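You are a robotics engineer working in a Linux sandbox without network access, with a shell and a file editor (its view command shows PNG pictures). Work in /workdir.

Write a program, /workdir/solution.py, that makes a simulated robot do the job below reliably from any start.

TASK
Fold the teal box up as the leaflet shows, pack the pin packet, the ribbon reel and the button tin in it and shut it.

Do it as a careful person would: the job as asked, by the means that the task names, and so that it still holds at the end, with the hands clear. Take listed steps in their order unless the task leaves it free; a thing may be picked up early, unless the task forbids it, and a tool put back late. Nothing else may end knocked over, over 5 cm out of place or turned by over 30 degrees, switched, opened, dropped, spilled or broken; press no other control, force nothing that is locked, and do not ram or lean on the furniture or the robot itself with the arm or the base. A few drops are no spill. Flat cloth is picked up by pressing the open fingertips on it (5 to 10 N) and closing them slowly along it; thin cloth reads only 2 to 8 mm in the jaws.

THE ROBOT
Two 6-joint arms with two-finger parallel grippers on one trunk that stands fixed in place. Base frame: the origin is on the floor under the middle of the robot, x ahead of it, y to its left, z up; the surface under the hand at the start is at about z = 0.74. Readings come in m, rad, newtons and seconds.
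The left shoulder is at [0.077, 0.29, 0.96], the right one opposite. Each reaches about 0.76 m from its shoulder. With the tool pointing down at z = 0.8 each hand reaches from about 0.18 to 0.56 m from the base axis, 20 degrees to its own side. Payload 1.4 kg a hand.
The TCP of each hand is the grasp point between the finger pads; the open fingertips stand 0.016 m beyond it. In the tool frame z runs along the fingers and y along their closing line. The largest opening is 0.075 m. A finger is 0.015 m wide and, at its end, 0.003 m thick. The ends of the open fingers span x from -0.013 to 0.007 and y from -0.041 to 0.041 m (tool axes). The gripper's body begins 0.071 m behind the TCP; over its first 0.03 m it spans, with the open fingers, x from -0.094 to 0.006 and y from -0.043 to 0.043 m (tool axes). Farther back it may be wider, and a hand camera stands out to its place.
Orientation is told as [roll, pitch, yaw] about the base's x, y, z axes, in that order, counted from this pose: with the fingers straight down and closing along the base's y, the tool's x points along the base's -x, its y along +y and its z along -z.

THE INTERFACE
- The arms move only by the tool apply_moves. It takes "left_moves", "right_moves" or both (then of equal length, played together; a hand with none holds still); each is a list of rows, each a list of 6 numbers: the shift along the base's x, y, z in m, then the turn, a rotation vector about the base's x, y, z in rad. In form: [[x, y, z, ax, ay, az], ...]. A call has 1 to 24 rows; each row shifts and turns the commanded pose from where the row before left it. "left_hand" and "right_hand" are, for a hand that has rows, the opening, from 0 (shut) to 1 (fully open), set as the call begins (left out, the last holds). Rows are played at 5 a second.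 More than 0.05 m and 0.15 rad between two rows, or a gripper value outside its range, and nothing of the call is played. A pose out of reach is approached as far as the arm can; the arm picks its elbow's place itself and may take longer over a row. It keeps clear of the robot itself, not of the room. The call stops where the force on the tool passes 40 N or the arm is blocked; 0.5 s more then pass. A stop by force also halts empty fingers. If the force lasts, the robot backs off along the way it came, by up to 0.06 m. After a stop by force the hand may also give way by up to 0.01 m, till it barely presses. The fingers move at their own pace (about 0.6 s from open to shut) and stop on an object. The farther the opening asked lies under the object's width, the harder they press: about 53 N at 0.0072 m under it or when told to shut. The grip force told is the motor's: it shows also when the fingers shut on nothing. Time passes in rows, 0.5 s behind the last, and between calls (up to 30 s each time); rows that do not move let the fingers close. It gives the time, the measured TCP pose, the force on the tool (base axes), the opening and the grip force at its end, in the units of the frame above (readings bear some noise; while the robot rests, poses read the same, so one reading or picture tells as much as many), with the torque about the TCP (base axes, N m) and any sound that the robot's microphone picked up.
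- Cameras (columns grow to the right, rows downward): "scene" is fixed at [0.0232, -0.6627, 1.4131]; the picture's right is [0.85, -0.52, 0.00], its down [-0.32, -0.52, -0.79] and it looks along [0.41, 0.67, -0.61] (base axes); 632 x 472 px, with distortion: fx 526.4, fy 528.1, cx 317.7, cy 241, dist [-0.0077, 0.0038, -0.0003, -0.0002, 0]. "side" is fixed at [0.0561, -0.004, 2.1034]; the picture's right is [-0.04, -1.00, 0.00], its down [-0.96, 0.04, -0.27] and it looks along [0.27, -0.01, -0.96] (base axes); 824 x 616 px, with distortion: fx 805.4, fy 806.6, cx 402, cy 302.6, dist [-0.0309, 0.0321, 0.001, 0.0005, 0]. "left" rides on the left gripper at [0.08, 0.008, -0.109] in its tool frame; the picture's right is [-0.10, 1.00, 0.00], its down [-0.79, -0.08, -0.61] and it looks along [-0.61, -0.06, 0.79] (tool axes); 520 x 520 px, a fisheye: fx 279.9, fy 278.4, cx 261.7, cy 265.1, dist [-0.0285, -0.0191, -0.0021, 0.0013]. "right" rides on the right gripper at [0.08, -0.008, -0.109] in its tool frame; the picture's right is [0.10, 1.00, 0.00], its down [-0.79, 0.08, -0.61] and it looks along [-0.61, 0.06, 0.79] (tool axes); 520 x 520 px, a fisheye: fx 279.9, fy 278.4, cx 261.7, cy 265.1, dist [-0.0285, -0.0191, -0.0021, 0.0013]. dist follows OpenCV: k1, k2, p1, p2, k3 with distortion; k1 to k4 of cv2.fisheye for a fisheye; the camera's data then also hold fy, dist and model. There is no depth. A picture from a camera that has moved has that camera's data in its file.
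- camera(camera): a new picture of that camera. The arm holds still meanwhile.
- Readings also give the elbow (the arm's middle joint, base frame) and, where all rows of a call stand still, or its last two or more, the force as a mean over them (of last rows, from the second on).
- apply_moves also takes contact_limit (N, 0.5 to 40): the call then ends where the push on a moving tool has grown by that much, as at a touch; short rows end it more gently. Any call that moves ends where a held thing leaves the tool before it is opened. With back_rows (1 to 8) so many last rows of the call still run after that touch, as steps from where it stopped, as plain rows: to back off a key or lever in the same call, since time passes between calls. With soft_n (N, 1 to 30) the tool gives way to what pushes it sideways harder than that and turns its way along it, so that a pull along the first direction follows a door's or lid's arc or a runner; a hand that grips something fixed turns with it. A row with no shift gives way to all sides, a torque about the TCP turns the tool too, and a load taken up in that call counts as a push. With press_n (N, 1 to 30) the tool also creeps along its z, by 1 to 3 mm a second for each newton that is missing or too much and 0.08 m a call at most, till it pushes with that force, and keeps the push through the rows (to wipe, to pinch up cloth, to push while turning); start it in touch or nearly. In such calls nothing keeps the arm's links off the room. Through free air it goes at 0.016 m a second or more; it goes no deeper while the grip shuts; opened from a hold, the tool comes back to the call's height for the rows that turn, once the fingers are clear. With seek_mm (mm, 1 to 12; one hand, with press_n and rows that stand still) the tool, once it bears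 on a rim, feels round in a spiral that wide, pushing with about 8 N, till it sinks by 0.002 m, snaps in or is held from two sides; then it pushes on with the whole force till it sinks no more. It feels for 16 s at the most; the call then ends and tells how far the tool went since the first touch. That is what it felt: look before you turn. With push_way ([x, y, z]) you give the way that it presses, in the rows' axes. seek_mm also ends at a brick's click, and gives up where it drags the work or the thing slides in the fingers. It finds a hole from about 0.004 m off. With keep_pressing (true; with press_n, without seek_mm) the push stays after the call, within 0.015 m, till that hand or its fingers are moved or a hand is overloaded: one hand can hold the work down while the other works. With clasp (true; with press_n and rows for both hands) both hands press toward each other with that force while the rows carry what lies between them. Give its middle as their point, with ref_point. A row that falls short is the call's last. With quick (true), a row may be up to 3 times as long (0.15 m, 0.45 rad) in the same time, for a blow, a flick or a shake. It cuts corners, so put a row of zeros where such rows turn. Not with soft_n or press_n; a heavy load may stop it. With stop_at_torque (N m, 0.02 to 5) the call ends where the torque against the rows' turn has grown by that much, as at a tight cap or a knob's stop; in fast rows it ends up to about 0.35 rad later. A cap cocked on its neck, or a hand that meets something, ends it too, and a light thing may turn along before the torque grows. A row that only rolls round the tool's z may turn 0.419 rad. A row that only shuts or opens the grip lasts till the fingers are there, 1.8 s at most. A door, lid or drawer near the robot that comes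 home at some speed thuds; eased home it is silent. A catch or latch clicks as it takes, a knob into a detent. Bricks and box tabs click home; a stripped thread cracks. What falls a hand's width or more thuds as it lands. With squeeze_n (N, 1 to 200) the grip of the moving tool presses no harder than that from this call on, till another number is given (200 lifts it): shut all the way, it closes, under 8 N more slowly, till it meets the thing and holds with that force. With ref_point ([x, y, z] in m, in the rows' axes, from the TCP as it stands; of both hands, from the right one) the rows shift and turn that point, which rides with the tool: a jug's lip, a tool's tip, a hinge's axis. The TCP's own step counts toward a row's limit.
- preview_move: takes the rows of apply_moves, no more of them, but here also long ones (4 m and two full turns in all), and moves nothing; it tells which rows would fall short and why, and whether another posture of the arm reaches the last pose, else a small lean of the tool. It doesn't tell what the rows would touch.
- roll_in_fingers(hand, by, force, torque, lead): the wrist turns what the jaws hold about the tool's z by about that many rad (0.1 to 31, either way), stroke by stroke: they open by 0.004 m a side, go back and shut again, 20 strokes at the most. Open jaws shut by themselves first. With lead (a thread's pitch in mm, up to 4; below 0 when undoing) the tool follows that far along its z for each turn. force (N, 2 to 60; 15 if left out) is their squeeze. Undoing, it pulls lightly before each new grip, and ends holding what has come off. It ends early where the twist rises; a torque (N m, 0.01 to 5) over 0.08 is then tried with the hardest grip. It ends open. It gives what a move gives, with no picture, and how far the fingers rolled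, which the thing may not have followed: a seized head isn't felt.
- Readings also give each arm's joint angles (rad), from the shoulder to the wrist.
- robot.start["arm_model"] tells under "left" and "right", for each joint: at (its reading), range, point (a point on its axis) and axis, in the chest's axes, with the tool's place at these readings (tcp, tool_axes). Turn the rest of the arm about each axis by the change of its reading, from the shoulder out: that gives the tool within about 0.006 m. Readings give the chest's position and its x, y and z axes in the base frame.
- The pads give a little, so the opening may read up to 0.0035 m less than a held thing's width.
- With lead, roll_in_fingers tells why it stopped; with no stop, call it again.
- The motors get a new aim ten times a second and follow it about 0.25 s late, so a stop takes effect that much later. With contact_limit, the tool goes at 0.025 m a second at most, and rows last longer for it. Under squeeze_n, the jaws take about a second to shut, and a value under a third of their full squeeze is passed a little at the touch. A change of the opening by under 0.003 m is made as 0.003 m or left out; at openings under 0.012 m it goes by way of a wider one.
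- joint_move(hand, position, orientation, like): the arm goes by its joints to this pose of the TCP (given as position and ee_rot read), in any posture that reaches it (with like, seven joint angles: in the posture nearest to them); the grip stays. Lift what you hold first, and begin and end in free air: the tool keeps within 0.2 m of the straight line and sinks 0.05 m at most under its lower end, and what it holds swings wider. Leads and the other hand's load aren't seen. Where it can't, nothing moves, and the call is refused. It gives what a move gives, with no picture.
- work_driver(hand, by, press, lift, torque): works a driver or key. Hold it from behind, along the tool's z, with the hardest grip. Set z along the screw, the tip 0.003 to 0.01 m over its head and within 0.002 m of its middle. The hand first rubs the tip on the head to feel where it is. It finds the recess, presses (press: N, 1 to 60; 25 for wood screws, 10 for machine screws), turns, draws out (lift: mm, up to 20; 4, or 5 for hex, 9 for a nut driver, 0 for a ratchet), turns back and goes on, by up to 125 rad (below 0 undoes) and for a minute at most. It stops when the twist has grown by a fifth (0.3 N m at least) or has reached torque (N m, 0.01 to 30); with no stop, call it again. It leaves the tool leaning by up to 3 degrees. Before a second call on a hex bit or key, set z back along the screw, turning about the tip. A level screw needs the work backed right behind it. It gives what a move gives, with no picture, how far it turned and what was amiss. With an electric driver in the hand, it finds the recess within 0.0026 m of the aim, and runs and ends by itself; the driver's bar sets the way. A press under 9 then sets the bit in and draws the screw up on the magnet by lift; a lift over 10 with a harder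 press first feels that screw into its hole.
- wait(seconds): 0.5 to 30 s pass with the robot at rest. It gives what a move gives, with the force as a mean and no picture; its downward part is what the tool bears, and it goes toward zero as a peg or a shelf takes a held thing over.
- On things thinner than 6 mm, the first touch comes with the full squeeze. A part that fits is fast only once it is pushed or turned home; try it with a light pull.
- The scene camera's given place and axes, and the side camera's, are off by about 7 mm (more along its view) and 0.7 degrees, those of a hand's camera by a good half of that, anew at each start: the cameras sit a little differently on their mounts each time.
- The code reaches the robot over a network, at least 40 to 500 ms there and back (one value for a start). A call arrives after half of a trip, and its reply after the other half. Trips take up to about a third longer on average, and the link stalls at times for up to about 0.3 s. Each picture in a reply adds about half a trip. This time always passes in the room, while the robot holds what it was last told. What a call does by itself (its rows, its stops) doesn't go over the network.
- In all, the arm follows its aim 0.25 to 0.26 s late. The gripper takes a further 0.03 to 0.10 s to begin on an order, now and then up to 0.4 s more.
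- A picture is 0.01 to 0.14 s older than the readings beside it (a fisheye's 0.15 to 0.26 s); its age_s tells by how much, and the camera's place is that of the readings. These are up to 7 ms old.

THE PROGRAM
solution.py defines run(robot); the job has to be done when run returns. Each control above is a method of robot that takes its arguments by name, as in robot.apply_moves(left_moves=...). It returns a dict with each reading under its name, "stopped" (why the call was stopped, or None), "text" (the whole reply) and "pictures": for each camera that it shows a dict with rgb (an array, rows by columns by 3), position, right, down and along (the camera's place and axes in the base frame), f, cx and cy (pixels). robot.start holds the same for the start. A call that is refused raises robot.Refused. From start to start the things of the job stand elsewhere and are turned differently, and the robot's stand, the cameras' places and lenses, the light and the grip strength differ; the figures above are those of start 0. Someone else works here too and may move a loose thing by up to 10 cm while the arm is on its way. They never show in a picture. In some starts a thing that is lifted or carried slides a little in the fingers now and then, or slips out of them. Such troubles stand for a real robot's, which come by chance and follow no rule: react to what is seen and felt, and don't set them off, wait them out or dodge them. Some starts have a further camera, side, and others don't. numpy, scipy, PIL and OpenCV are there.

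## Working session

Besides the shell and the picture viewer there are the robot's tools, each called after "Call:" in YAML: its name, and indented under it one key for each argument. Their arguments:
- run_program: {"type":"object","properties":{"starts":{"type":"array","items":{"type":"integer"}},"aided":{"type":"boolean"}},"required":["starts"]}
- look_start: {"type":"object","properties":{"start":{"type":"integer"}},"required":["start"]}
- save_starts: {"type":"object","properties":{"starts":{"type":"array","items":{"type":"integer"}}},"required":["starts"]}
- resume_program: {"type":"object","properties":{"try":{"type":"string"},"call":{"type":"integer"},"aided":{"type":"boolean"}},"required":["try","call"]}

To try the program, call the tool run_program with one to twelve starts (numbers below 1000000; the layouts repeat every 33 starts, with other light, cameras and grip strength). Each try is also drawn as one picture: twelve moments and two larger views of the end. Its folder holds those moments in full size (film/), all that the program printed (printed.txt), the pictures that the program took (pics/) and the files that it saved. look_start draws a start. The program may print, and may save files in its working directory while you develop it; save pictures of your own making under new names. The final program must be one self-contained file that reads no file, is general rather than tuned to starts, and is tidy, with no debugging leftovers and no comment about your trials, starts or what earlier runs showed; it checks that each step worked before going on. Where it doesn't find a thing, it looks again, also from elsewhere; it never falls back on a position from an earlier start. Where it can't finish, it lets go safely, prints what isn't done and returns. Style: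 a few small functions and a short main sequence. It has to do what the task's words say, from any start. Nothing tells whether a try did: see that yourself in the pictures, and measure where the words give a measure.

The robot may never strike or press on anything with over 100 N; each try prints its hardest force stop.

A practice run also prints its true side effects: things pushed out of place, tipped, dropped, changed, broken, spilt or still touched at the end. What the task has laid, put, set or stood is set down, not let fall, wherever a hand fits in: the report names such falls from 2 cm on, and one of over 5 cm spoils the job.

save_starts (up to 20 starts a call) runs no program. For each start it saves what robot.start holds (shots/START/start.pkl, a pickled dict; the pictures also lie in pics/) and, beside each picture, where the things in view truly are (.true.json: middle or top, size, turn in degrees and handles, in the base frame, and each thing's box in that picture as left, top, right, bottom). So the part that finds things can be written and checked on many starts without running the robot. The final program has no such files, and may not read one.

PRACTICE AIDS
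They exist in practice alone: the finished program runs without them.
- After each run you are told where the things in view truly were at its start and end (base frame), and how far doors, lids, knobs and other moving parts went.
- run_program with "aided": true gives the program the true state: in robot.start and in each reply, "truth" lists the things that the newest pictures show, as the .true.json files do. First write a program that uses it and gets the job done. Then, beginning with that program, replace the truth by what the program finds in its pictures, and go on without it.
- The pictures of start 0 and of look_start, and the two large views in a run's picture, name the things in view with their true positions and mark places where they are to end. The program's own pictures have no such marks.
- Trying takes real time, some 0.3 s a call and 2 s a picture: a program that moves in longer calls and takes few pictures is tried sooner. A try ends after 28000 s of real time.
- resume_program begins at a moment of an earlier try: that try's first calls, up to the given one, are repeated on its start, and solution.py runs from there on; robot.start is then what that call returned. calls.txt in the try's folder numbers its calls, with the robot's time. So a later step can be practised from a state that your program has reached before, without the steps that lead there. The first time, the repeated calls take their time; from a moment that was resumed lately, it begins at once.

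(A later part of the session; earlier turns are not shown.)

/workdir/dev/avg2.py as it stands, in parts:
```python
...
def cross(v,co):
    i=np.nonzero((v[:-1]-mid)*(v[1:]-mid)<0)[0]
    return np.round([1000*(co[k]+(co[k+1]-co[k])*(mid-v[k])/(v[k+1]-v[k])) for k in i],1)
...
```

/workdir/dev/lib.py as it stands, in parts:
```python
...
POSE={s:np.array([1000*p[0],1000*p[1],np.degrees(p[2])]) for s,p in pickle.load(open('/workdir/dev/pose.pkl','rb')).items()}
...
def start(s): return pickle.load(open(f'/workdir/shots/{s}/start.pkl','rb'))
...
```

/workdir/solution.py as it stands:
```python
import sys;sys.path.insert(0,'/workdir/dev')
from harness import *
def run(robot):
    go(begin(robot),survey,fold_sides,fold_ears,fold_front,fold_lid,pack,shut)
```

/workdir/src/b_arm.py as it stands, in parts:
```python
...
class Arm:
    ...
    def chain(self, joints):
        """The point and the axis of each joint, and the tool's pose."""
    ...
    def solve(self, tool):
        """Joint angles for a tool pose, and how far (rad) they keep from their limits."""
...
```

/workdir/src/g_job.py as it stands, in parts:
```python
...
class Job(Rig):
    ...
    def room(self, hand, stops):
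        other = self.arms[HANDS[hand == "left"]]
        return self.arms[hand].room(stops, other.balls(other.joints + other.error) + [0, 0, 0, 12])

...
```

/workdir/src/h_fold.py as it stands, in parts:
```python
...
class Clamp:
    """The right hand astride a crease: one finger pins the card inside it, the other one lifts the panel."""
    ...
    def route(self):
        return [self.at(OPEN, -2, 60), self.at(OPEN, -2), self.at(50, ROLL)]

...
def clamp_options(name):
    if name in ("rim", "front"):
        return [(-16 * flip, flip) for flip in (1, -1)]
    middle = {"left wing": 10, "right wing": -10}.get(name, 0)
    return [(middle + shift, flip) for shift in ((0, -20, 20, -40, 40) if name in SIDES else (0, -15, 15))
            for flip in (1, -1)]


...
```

```bash
cd /workdir; grep -n -B8 -A3 'dragged' runs/024_start24/solution.py | head -30
```

```text
2-from ops import *
3-def run(robot):
4-    rig=Rig(Spy(robot));box=Box(POSE[24]);h='right';arm=rig.arms[h];L=rig.arms['left']
5-    for k in HANDS: rig.arms[k].mount=find_mount(View(robot.start['pictures'][k]),k)[0]
6-    def dr(pl,z): B=Box(pl).frame();return B@hand_at(np.array([0,30,z]),-Z,-X,at=(0,0,16))
7-    goal=np.array([400,-130,-140.])
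8-    rig.swing(h,dr(box.place,60));rig.move(h,dr(box.place,20),speed=8,free=True);calib(rig,h,box)
9-    rig.move(h,dr(box.place,3),pushing(dr(box.place,3),-6*Z),speed=8);tell(rig,'down',h,box.frame())
10:    rig.move(h,*[pushing(dr(box.place+(goal-box.place)*k,3),-6*Z) for k in (.25,.5,.75,1)],speed=12,rest=1);tell(rig,'dragged',h,Box(goal).frame())
11:    rig.move(h,dr(goal,60));tell(rig,'up');box=tbox(rig,box);mark(rig,'dragged',box=box)
12-    t=rig.reply['t'];T=up(arm.where(),40)
13-    r=rig.robot.joint_move(hand=h,position=(T[:3,3]/1000).tolist(),orientation=Rotation.from_matrix(T[:3,:3]@DOWN).as_euler('xyz').tolist());rig.take_in(r);print(r['t']-t,1000*(arm.solve(T)[0]-arm.joints))
14-    arm.begin_at(arm.solve(T)[0])
```

```bash
cd /workdir/dev; cat > t9.py <<'E'
from lib import *
class R: pass
np.set_printoptions(precision=2)
def scale(arm,stop):
    T,load=stop;q=arm.solve(T)[0];points,axes,_=arm.chain(q)
    tq=np.cross(axes,T[:3,3]-points)@load[:3]+axes@load[3:];b=tq/STIFFNESS
    return 1/max(1,np.linalg.norm(b@axes)/.29,np.linalg.norm(b@np.cross(axes,T[:3,3]-points))/112)
for S in range(33):
    r=R();r.start=start(S);job=Job(r);arm=job.arms['right'];job.box=Box(POSE[S]);out=[]
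    job.arms['left'].joints=job.arms['left'].solve(PARKS['left'])[0]
    for name in SIDES:
        res=[]
        for o in clamp_options(name):
            c=Clamp(job.box,name,*o);res.append((min(job.room('right',c.route()),.15),scale(arm,c.at(58,25,down=27,outer=-3,inward=5)),o,job.room('right',c.route()[:2]+[c.at(58,20)])))
        b=max(res,key=lambda x:(x[0]+.2*x[1]));out.append('%s room %5.2f(%5.2f) sc %.2f %9s'%(name[0],b[0],b[3],b[1],b[2]))
    print('%2d'%S,'%4d %4d %4d'%tuple(POSE[S]),*out)
E
python3 t9.py
```

```text
 0  393 -149 -110 l room  0.15( 0.32) sc 0.74   (40, 1) r room  0.15( 0.49) sc 1.00   (0, -1)
 1  383  -97 -162 l room  0.15( 0.26) sc 0.56 (-40, -1) r room  0.15( 0.16) sc 1.00    (0, 1)
 2  408 -319 -157 l room  0.15( 0.40) sc 0.63   (40, 1) r room  0.15( 0.51) sc 1.00   (0, -1)
 3  320  -55 -145 l room  0.15( 0.41) sc 0.55 (-40, -1) r room  0.04( 0.04) sc 1.00 (-40, -1)
 4  326  -17  176 l room  0.15( 0.28) sc 0.76 (-20, -1) r room -0.10(-0.10) sc 1.00   (40, 1)
 5  445 -124 -152 l room -0.02(-0.02) sc 0.47  (20, -1) r room  0.12( 0.45) sc 1.00  (-20, 1)
 6  363  -98 -132 l room  0.15( 0.37) sc 0.56   (40, 1) r room  0.15( 0.18) sc 1.00   (0, -1)
 7  490 -203 -110 l room  0.15( 0.25) sc 0.77  (-40, 1) r room  0.15( 0.43) sc 1.00   (0, -1)
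 8  408 -144  -89 l room  0.15( 0.52) sc 0.95  (-20, 1) r room  0.15( 0.68) sc 1.00   (0, -1)
 9  436 -236 -100 l room  0.15( 0.58) sc 1.00  (-40, 1) r room  0.15( 0.67) sc 1.00   (0, -1)
10  398  -85 -161 l room  0.15( 0.20) sc 0.53   (0, -1) r room  0.15( 0.25) sc 1.00    (0, 1)
11  444 -251  176 l room  0.15( 0.25) sc 0.54 (-40, -1) r room  0.15( 0.54) sc 1.00    (0, 1)
12  448 -176 -170 l room  0.15( 0.17) sc 0.50  (20, -1) r room  0.15( 0.48) sc 1.00    (0, 1)
13  429 -196 -156 l room  0.15( 0.29) sc 0.53   (40, 1) r room  0.15( 0.45) sc 1.00    (0, 1)
14  460 -164 -135 l room  0.15( 0.25) sc 0.46 (-40, -1) r room  0.15( 0.48) sc 1.00  (40, -1)
15  415 -251 -115 l room  0.15( 0.38) sc 0.86   (40, 1) r room  0.15( 0.60) sc 1.00   (0, -1)
16  433 -271 -168 l room  0.15( 0.34) sc 0.54   (40, 1) r room  0.15( 0.47) sc 1.00    (0, 1)
17  517 -194  162 l room -0.11(-0.11) sc 0.44   (40, 1) r room  0.03( 0.03) sc 1.00 (-40, -1)
18  439 -100  -82 l room  0.15( 0.42) sc 0.95  (-40, 1) r room  0.15( 0.54) sc 1.00   (0, -1)
19  329 -126  171 l room  0.15( 0.50) sc 0.74 (-40, -1) r room -0.04(-0.04) sc 1.00   (40, 1)
20  442 -150  176 l room  0.15( 0.24) sc 0.55  (40, -1) r room  0.15( 0.47) sc 1.00    (0, 1)
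21  383 -256 -112 l room  0.15( 0.51) sc 0.92   (40, 1) r room  0.15( 0.41) sc 1.00   (0, -1)
22  414 -106 -100 l room  0.15( 0.27) sc 0.74    (0, 1) r room  0.15( 0.55) sc 1.00   (0, -1)
23  400  -86 -178 l room  0.15( 0.16) sc 0.60   (0, -1) r room  0.15( 0.36) sc 1.00    (0, 1)
24  421  -31 -114 l room  0.14( 0.14) sc 0.45 (-40, -1) r room  0.07( 0.07) sc 1.00   (40, 1)
25  494 -261 -171 l room -0.21(-0.21) sc 0.46  (20, -1) r room  0.07( 0.41) sc 1.00  (-20, 1)
26  429 -182  -86 l room  0.15( 0.48) sc 1.00    (0, 1) r room  0.15( 0.63) sc 1.00   (0, -1)
27  443 -190  179 l room  0.15( 0.22) sc 0.54   (0, -1) r room  0.15( 0.51) sc 1.00    (0, 1)
28  460 -142  -93 l room  0.15( 0.39) sc 0.88  (-40, 1) r room  0.15( 0.51) sc 1.00   (0, -1)
29  435 -153 -121 l room  0.15( 0.18) sc 0.64    (0, 1) r room  0.15( 0.51) sc 1.00   (0, -1)
30  408  -22 -117 l room  0.09( 0.09) sc 0.45 (-40, -1) r room  0.15( 0.18) sc 1.00   (40, 1)
31  437 -122 -164 l room  0.15( 0.15) sc 0.47   (20, 1) r room  0.15( 0.41) sc 1.00   (0, -1)
32  392 -139 -171 l room  0.15( 0.33) sc 0.57 (-40, -1) r room  0.15( 0.25) sc 1.00    (0, 1)
```

```bash
cd /workdir; grep -a -c -i 'click' runs/*/printed.txt runs/*/log.txt 2>/dev/null | grep -v ':0'; ls -d runs/06* | tr '\n' ' '
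```

```text
runs/040_start26/printed.txt:1
runs/060_start26 runs/061_start26 runs/062_start26 runs/063_start26 runs/064_start26 runs/065_start26 runs/066_start26 runs/067_start12 runs/068_start0 runs/068_start17 runs/068_start26 runs/069_start0 
```

```bash
cd /workdir; cat runs/040_start26/solution.py | cut -c1-220; cut -c1-200 runs/040_start26/printed.txt | head -30; for r in 060 061 062 063 064 065 066; do echo == $r; grep -a -i 'Rim' runs/${r}_start26/printed.txt | tail -2 | cut -c1-170; done
```

```text
import sys;sys.path.insert(0,'/workdir/dev')
from ops import *
def run(robot):
    rig,k=again(robot,38,'rolled')
    box=k['box'];h='right';arm=rig.arms[h];L=rig.arms['left'];B=box.frame();print(box.place,fmt(box.angles))
    rig.move(h,up(pose(-60*B[:3,1])@arm.goal(),20))
    rig.move('left',L.goal());shut(rig,'left',50);rig.move('left',up(L.goal(),70));press_on(rig,box,(-15,215),46);tell(rig,'held','left',B)
    box=tbox(rig,box);B=box.frame();mark(rig,'held',box=box)
    def Rr(*a): return roller(B,*a,x=-20,s=1)
    w=[[Rr((-92,78),15,(.1,0)),Rr((-80,66),15,(1,-1)),Rr((-60,60),5,(2,-4)),Rr((-44,50),0,(0,-4))],[Rr((-47,38),-4,(-2,-4)),Rr((-52,30),-4,(-5,-3))],
       [Rr((-68.5,26),-4,(-10,0))],[Rr((-68.5,19),-4,(-10,-3))],[Rr((-68.5,13),-4,(-10,-8))],[Rr((-68.5,10),-4,(-10,-14))]]
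    rig.swing(h,up(w[0][0][0],30),gap=65)
    for i,st in enumerate(w):
        rig.move(h,*st,speed=10,rest=1);B2=tbox(rig,box).frame();tell(rig,f'sweep{i}',h,B2);print('   P',carry(inverse(B2)@arm.where(),[0,33.8,16]),'Q',carry(inverse(B2)@arm.where(),[0,-33.8,16]))
        if i in(1,2): mark(rig,f'sw{i}',box=box)
    look(rig,h);mark(rig,'down',box=box)
    rig.move(h,Rr((-55,24),-4,(-.1,0)),Rr((-30,30),-4,(-.1,0)),Rr((-30,70),-4,(-.1,0)));tell(rig,'free',h,B);look(rig,h);mark(rig,'rolled',box=tbox(rig,box))
[ 361. -328.  -48.] F52 Rim38 In59 LS87 LF89 LB82 RS82 RF81 RB80
held: t420 [ 361. -328.  -48.  742.    0.] F52 Rim38 In59 LF89 RS82 RF81 | tip [-17.8 217.3   0.7] f [-2.4 -1.2 11.7] gap 75.0
mark held: call 157
sweep0: t427 [ 361. -328.  -48.  741.    0.] F75 Rim47 In75 LS88 LF88 RS88 RF88 | tip [  0.8 -61.3  60.8] f [-1.6 -1.   5.5] gap 64.8
   P [-29.2 -56.6  46. ] Q [ 30.8 -66.   75.7]
sweep1: t429 [ 361. -328.  -48.  741.    0.] F80 Rim38 In95 LS89 LF89 RS89 RF89 | tip [  0.1 -62.   55.6] f [-8.6  9.2 22.3] gap 64.7
   P [-30.  -59.5  40.5] Q [ 30.3 -64.5  70.7]
mark sw1: call 160
sweep2: t430 [ 361. -341.  -46.  742.    0.] F82 Rim37 In98 LS90 LF89 RS90 RF89 | tip [ -2.4 -65.1  56. ] f [-6.8  9.9 17.7] gap 64.7
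   P [-31.8 -61.6  39.6] Q [ 26.9 -68.6  72.3]
mark sw2: call 161
sweep3: t431 [ 359. -344.  -46.  742.    0.] F90 Rim67 In113 LS89 LF90 RS89 RF90 | tip [ -6.7 -70.3  33.9] f [-1.7  8.3  7.2] gap 65.1
   P [-36.3 -66.9  18. ] Q [ 23.  -73.7  49.9]
[163] heard: click, click
sweep4: t433 [ 359. -345.  -46.  742.    0.] F90 Rim80 In100 LS89 LF90 RS89 RF90 | tip [ -7.5 -69.7  32. ] f [-5.   8.8 16.2] gap 65.1
   P [-37.  -66.5  15.9] Q [ 22.1 -72.9  48.1]
sweep5: t434 [ 359. -345.  -46.  742.    0.] F90 Rim81 In100 LS89 LF90 RS89 RF90 | tip [ -7.2 -69.4  30.7] f [-6.9 11.  22.3] gap 65.2
   P [-36.5 -66.2  14.2] Q [ 22.1 -72.6  47.1]
mark down: call 165
free: t438 [ 359. -345.  -46.  742.    0.] F89 Rim80 In99 LS89 LF90 RS89 RF90 | tip [ 14.6 -30.7  87.5] f [-0.6 -0.2 -0.3] gap 64.9
mark rolled: call 167
== 060
 free: t456 [ 387. -323.  -34.  742.    0.] Rim25 LS83 LF88 RF77 | tip [-1.2  4.7 13.7] f [-0.1 -0.6 -0.5] gap 74.7
mark rim: call 169
== 061
sp10 sq11 dn27 from 8: g70.3 grip9.8 fz30 tipz-1.3 -> rim 40+30 g57.2 grip7.0 fz27 roll31
end: t700 [ 386. -324.  -34.  742.    0.] Rim8 In7 LS83 LF91 RS82 RF76
== 062
 free: t447 [ 387. -324.  -34.  742.    0.] Rim36 In48 LS82 LF91 RS82 RF77 | tip [ 2.4 -2.1 10.7] f [-0.6 -0.2 -1.2] gap 74.7
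mark rim: call 156
== 063
 free: t494 [ 387. -324.  -34.  742.    0.] F32 Rim36 In48 LS82 LF91 RS78 RF77 | tip [-2.  18.5  9.7] f [-1.6 -0.2 -0.4] gap 75.0
 tight 6.1: t504 [ 387. -324.  -34.  741.    0.] F74 Rim31 In53 LS82 LF91 RS76 RF85 | tip [ 0.9 -7.2 -0.7] f [ 1.9 -0.4 28.1] gap 40.4
== 064
 stroke1 69 20>67 g59 rows 9: t492 [ 387. -324.  -34.  741.    0.] F67 Rim43 In48 LS82 LF91 RS78 RF83 | tip [ 1.2 -2.1 17.1] f [ 0.6  0.8 29.4] gap 57.1
 free: t495 [ 387. -324.  -34.  742.    0.] F31 Rim36 In48 LS82 LF91 RS78 RF77 | tip [-0.2 18.8  9.9] f [-2.8 -1.  -1.4] gap 75.0
== 065
free: t526 [ 387. -324.  -34.  742.    0.] F52 Rim36 In48 LS83 LF87 RS82 RF80 | tip [  1.8 -63.   97.4] f [-0.8  0.9 -1.1] gap 75.0
      A [   1.6 -100.5   95.4] B [  2.  -25.6  99.4] rim 36.0
== 066
free: t527 [ 387. -324.  -34.  742.    0.] F52 Rim36 In53 LS83 LF91 RS82 RF81 | tip [  0.6 -63.   98.3] f [-1.   0.9 -1.3] gap 75.0
      A [   0.5 -100.5   96.1] B [  0.7 -25.6 100.4] rim 36.1
```

```bash
cd /workdir; for r in 065 066; do echo == $r; cut -c1-200 runs/${r}_start26/solution.py | tail -22;  cut -c1-150 runs/${r}_start26/printed.txt | grep -v '^ *A' | tail -14; done; grep -a -c . runs/067_start12/printed.txt; head -5 runs/067_start12/solution.py | cut -c1-200
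```

```text
== 065
import sys;sys.path.insert(0,'/workdir/dev')
from ops import *
def run(robot):
    rig,k=again(robot,64,'front')
    box=k['box'];h='right';arm=rig.arms[h];L=rig.arms['left'];B=box.frame();f0=box.angles['front']
    p=carry(inverse(B)@box.panels()['inner'],[0,28,-1.35]);print(p)
    def way(sg):
        def A(y,z,lam,g,**k): d=spin(X,lam)@Y*g;return astride(B,y-d[1],z-d[2],lam,g,sg,**k)
        return [A(p[1]-9,p[2]+3,28,34),A(-88,57,28,34,f=(2,-1)),A(-70,52,25,34,f=(3,-2)),A(-56,43,16,34,f=(4,-4),m=-120),A(-47,34,7,34,f=(5,-5),m=-170),A(-43,28,3,34,f=(5,-6),m=-200),
            A(-53,21,2,24,f=(3,-7),m=-150),A(-67,17,0,10,f=(2,-8))]
    sg=max((1,-1),key=lambda s:room(arm,way(s)));st=way(sg);print('sg',sg,room(arm,st))
    def say(t):
        look(rig,'side');tell(rig,t,h,B);b=tbox(rig,box);m=inverse(b.frame())@arm.where();print('      A',carry(m,[0,-sg*arm.gap/2,16]),'B',carry(m,[0,sg*arm.gap/2,16]),'rim',b.angles['rim'])
    rig.move(h,up(st[0][0],50),up(st[0][0],25),free=True);rig.settle(h);calib(rig,h,box);rig.move(h,st[0],gap=34,speed=12);say('astride')
    for i in range(1,6): rig.move(h,st[i],speed=10);say(f'w{i}')
    mark(rig,'up',box=box,sg=sg)
    rig.move(h,st[6],gap=24,speed=8);say('g24');mark(rig,'g24',box=box,sg=sg)
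    rig.move(h,st[7],gap=0,squeeze_n=18,speed=4,rest=4);say('shut');mark(rig,'shut',box=box,sg=sg)
    rig.move(h,astride(B,-88,15,3,30,sg),gap=30,squeeze_n=200,rest=3);say('open')
    rig.move(h,astride(B,-100,15,3,75,sg),gap=75);rig.move(h,up(arm.goal(),80));say('free');mark(rig,'rolled',box=tbox(rig,box))
astride: t506 [ 387. -324.  -34.  742.    0.] F31 Rim36 In48 LS82 LF91 RS78 RF77 | tip [  -0.9 -129.2   50.4] f [-0.2 -0.2  1.3] gap 33.8
w1: t508 [ 387. -324.  -34.  742.    0.] F46 Rim44 In56 LS82 LF91 RS78 RF77 | tip [   0.4 -100.    48.9] f [ 1.8 -2.1  0.6] gap 33.7
w2: t510 [ 387. -324.  -34.  741.    0.] F61 Rim46 In59 LS82 LF91 RS78 RF90 | tip [  0.8 -83.3  47.7] f [ 1.4 -3.7  1.9] gap 34.1
w3: t512 [ 387. -324.  -34.  741.    0.] F73 Rim45 In59 LS82 LF91 RS80 RF105 | tip [  1.5 -74.1  47.7] f [-2.  -7.  11.9] gap 34.0
w4: t514 [ 387. -324.  -34.  741.    0.] F92 Rim39 In53 LS82 LF106 RS80 RF102 | tip [  1.4 -59.7  47.3] f [-1.3 -6.4 16.3] gap 34.1
w5: t515 [ 387. -324.  -34.  741.    0.] F92 Rim34 In64 LS82 LF104 RS81 RF101 | tip [  1.7 -60.3  45.8] f [-2.  -7.4 20.2] gap 33.3
mark up: call 196
g24: t517 [ 387. -324.  -34.  741.    0.] F92 Rim24 In81 LS82 LF100 RS82 RF98 | tip [ -0.7 -66.   44. ] f [ 1.8 -2.  27.8] gap 25.6
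mark g24: call 198
shut: t520 [ 387. -324.  -34.  741.    0.] F91 Rim42 In76 LS83 LF94 RS83 RF94 | tip [ -0.9 -70.8  42.8] f [-1.5 -1.6 30.3] gap 17.7
mark shut: call 200
open: t522 [ 387. -324.  -34.  742.    0.] F81 Rim46 In66 LS83 LF88 RS83 RF88 | tip [  1.8 -72.7  44.9] f [ 0.9  0.1 19.5] gap 30.2
free: t526 [ 387. -324.  -34.  742.    0.] F52 Rim36 In48 LS83 LF87 RS82 RF80 | tip [  1.8 -63.   97.4] f [-0.8  0.9 -1.1] gap 75.0
mark rolled: call 205
== 066
import sys;sys.path.insert(0,'/workdir/dev')
from ops import *
def run(robot):
    rig,k=again(robot,64,'front')
    box=k['box'];h='right';arm=rig.arms[h];L=rig.arms['left'];B=box.frame();f0=box.angles['front']
    p=carry(inverse(B)@box.panels()['inner'],[0,28,-1.35]);print(p)
    def way(sg):
        def A(y,z,lam,g,**k): d=spin(X,lam)@Y*g;return astride(B,y-d[1],z-d[2],lam,g,sg,**k)
        return [A(p[1]-9,p[2]+3,26,46),A(-88,55,26,46,f=(2,-1)),A(-64,43,17,46,f=(3,-4),m=-120),A(-54,38,12,34,f=(4,-4),m=-120),A(-46,33,7,34,f=(5,-5),m=-170),A(-43,27,3,34,f=(5,-6),m=-200),
            A(-53,21,2,24,f=(3,-7),m=-150),A(-67,17,0,10,f=(2,-8))]
    sg=max((1,-1),key=lambda s:room(arm,way(s)));st=way(sg);print('sg',sg,room(arm,st))
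    def say(t):
        look(rig,'side');tell(rig,t,h,B);b=tbox(rig,box);m=inverse(b.frame())@arm.where();print('      A',carry(m,[0,-sg*arm.gap/2,16]),'B',carry(m,[0,sg*arm.gap/2,16]),'rim',b.angles['rim'])
    rig.move(h,up(st[0][0],50),up(st[0][0],25),free=True);rig.settle(h);calib(rig,h,box);rig.move(h,st[0],gap=46,speed=12);say('astride')
    for i in range(1,6): rig.move(h,st[i],speed=10,gap=46 if i<3 else 34);say(f'w{i}')
    mark(rig,'up',box=box,sg=sg)
    rig.move(h,st[6],gap=24,speed=8);say('g24');mark(rig,'g24',box=box,sg=sg)
    rig.move(h,st[7],gap=0,squeeze_n=18,speed=4,rest=4);say('shut');mark(rig,'shut',box=box,sg=sg)
    rig.move(h,astride(B,-88,15,3,30,sg),gap=30,squeeze_n=200,rest=3);say('open')
    rig.move(h,astride(B,-100,15,3,75,sg),gap=75);rig.move(h,up(arm.goal(),80));say('free');mark(rig,'rolled',box=tbox(rig,box))
astride: t506 [ 387. -324.  -34.  742.    0.] F31 Rim36 In48 LS82 LF91 RF77 | tip [  -2.6 -134.3   49. ] f [-0.1 -0.6  1.2] gap 46.0
w1: t508 [ 387. -324.  -34.  742.    0.] F46 Rim44 In57 LS82 LF91 RS78 RF77 | tip [  -0.4 -105.4   46.1] f [ 1.8 -1.9  0.2] gap 45.9
w2: t510 [ 387. -324.  -34.  741.    0.] F78 Rim48 In59 LS83 LF94 RS84 RF114 | tip [ -0.1 -76.3  41.3] f [ 2.  -2.2  4.5] gap 46.0
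w3: t512 [ 387. -324.  -34.  741.    0.] F87 Rim47 In61 LS86 LF104 RS91 RF124 | tip [  0.2 -63.7  39.8] f [-0.6 -2.8  7.3] gap 34.8
w4: t514 [ 387. -324.  -34.  741.    0.] F91 Rim44 In62 LS84 LF98 RS92 RF127 | tip [  0.5 -61.2  39.6] f [-2.  -7.2 12.5] gap 34.5
w5: t515 [ 387. -324.  -34.  741.    0.] F91 Rim44 In62 LS84 LF99 RS92 RF127 | tip [  0.5 -61.1  40.7] f [-1.7 -7.8 17.1] gap 34.1
mark up: call 196
g24: t517 [ 387. -324.  -34.  741.    0.] F91 Rim18 In94 LS84 LF99 RS92 RF120 | tip [  0.2 -64.   40.1] f [ 1.2 -4.8 24.2] gap 29.5
mark g24: call 198
shut: t520 [ 387. -324.  -34.  741.    0.] F91 Rim18 In95 LS84 LF99 RS92 RF118 | tip [ -0.2 -65.3  39.6] f [ 0.3 -2.1 26.7] gap 29.1
mark shut: call 200
open: t522 [ 387. -324.  -34.  741.    0.] F91 Rim30 In83 LS83 LF93 RS92 RF117 | tip [  1.2 -65.2  38. ] f [ 0.7  0.4 13.6] gap 32.7
free: t527 [ 387. -324.  -34.  742.    0.] F52 Rim36 In53 LS83 LF91 RS82 RF81 | tip [  0.6 -63.   98.3] f [-1.   0.9 -1.3] gap 75.0
mark rolled: call 205
8
import sys;sys.path.insert(0,'/workdir/dev')
from ops import *
def run(robot):
    rig,box=boot(robot);h='right';arm=rig.arms[h]
    rig.swing('left',PARK['left'])
```

```bash
cd /workdir/dev; cat ov.py t6.py; K=1 python3 ov.py 073 26 233 244 260
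```

```text
"ov.py RUN START n n n... : overlays of looks"
from lib import *
import sys
d=f'/workdir/runs/{int(sys.argv[1]):03d}_start{sys.argv[2]}/';ims=[]
def pic(d,n):
    L=pickle.load(open(d+f'look{n}.pkl','rb'));hand=L[0]
    fs=sorted(glob.glob(d+'look*.pkl'),key=lambda f:int(re.findall(r'look(\d+)',f)[0]));ps=sorted([p for p in glob.glob(d+'pics/*.png') if not p.split('/')[-1].startswith('000') and ('left' in p or 'right' in p)],key=lambda p:int(p.split('/')[-1].split('_')[0]))
    return L,View(load(ps[fs.index(d+f'look{n}.pkl')]))
if __name__=='__main__':
    for n in sys.argv[3:]:
        (hand,before,q,mount,err,box,pl,an),v=pic(d,n);a=Arm(hand,start(int(sys.argv[2])%33))
        K=int(os.environ.get('K',2));im=overlay(box,v,a.forward(q+err)@mount,K)[:400*K];cv2.putText(im,n,(5,25),0,.8,(255,255,255),2);ims.append(im)
    while len(ims)%2 and len(ims)>1: ims.append(0*ims[0])
    cv2.imwrite('/workdir/view/o.png',np.vstack([np.hstack(ims[i:i+2]) for i in range(0,len(ims),2)]))
"replay looks with the present code: t6.py RUN START n n n"
import sys
from ov import *
import time
for n in sys.argv[3:]:
    (hand,before,q,mount,err,box,pl,an),v=pic(d,n);a=Arm(hand,start(int(sys.argv[2])%33));b0,un,bias,doubt=before
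    if un and isinstance(un[0],dict): un=list(un[0]) if 'front' not in un[0] and 'rim' not in un[0] else ROLLED
    own=np.arange(6)+6*HANDS.index(hand);t=time.time()
    sc,ang,_,_,_=see_box(b0,v,lambda e:a.forward(q+e)@mount,bias[own],np.sqrt(np.diag(doubt)[own]+PLAY**2),un)
    print(n,f'{sc:.2f} {time.time()-t:.1f}s',fmt(dict(zip(HINGES,ang))),'|',fmt(an))
```

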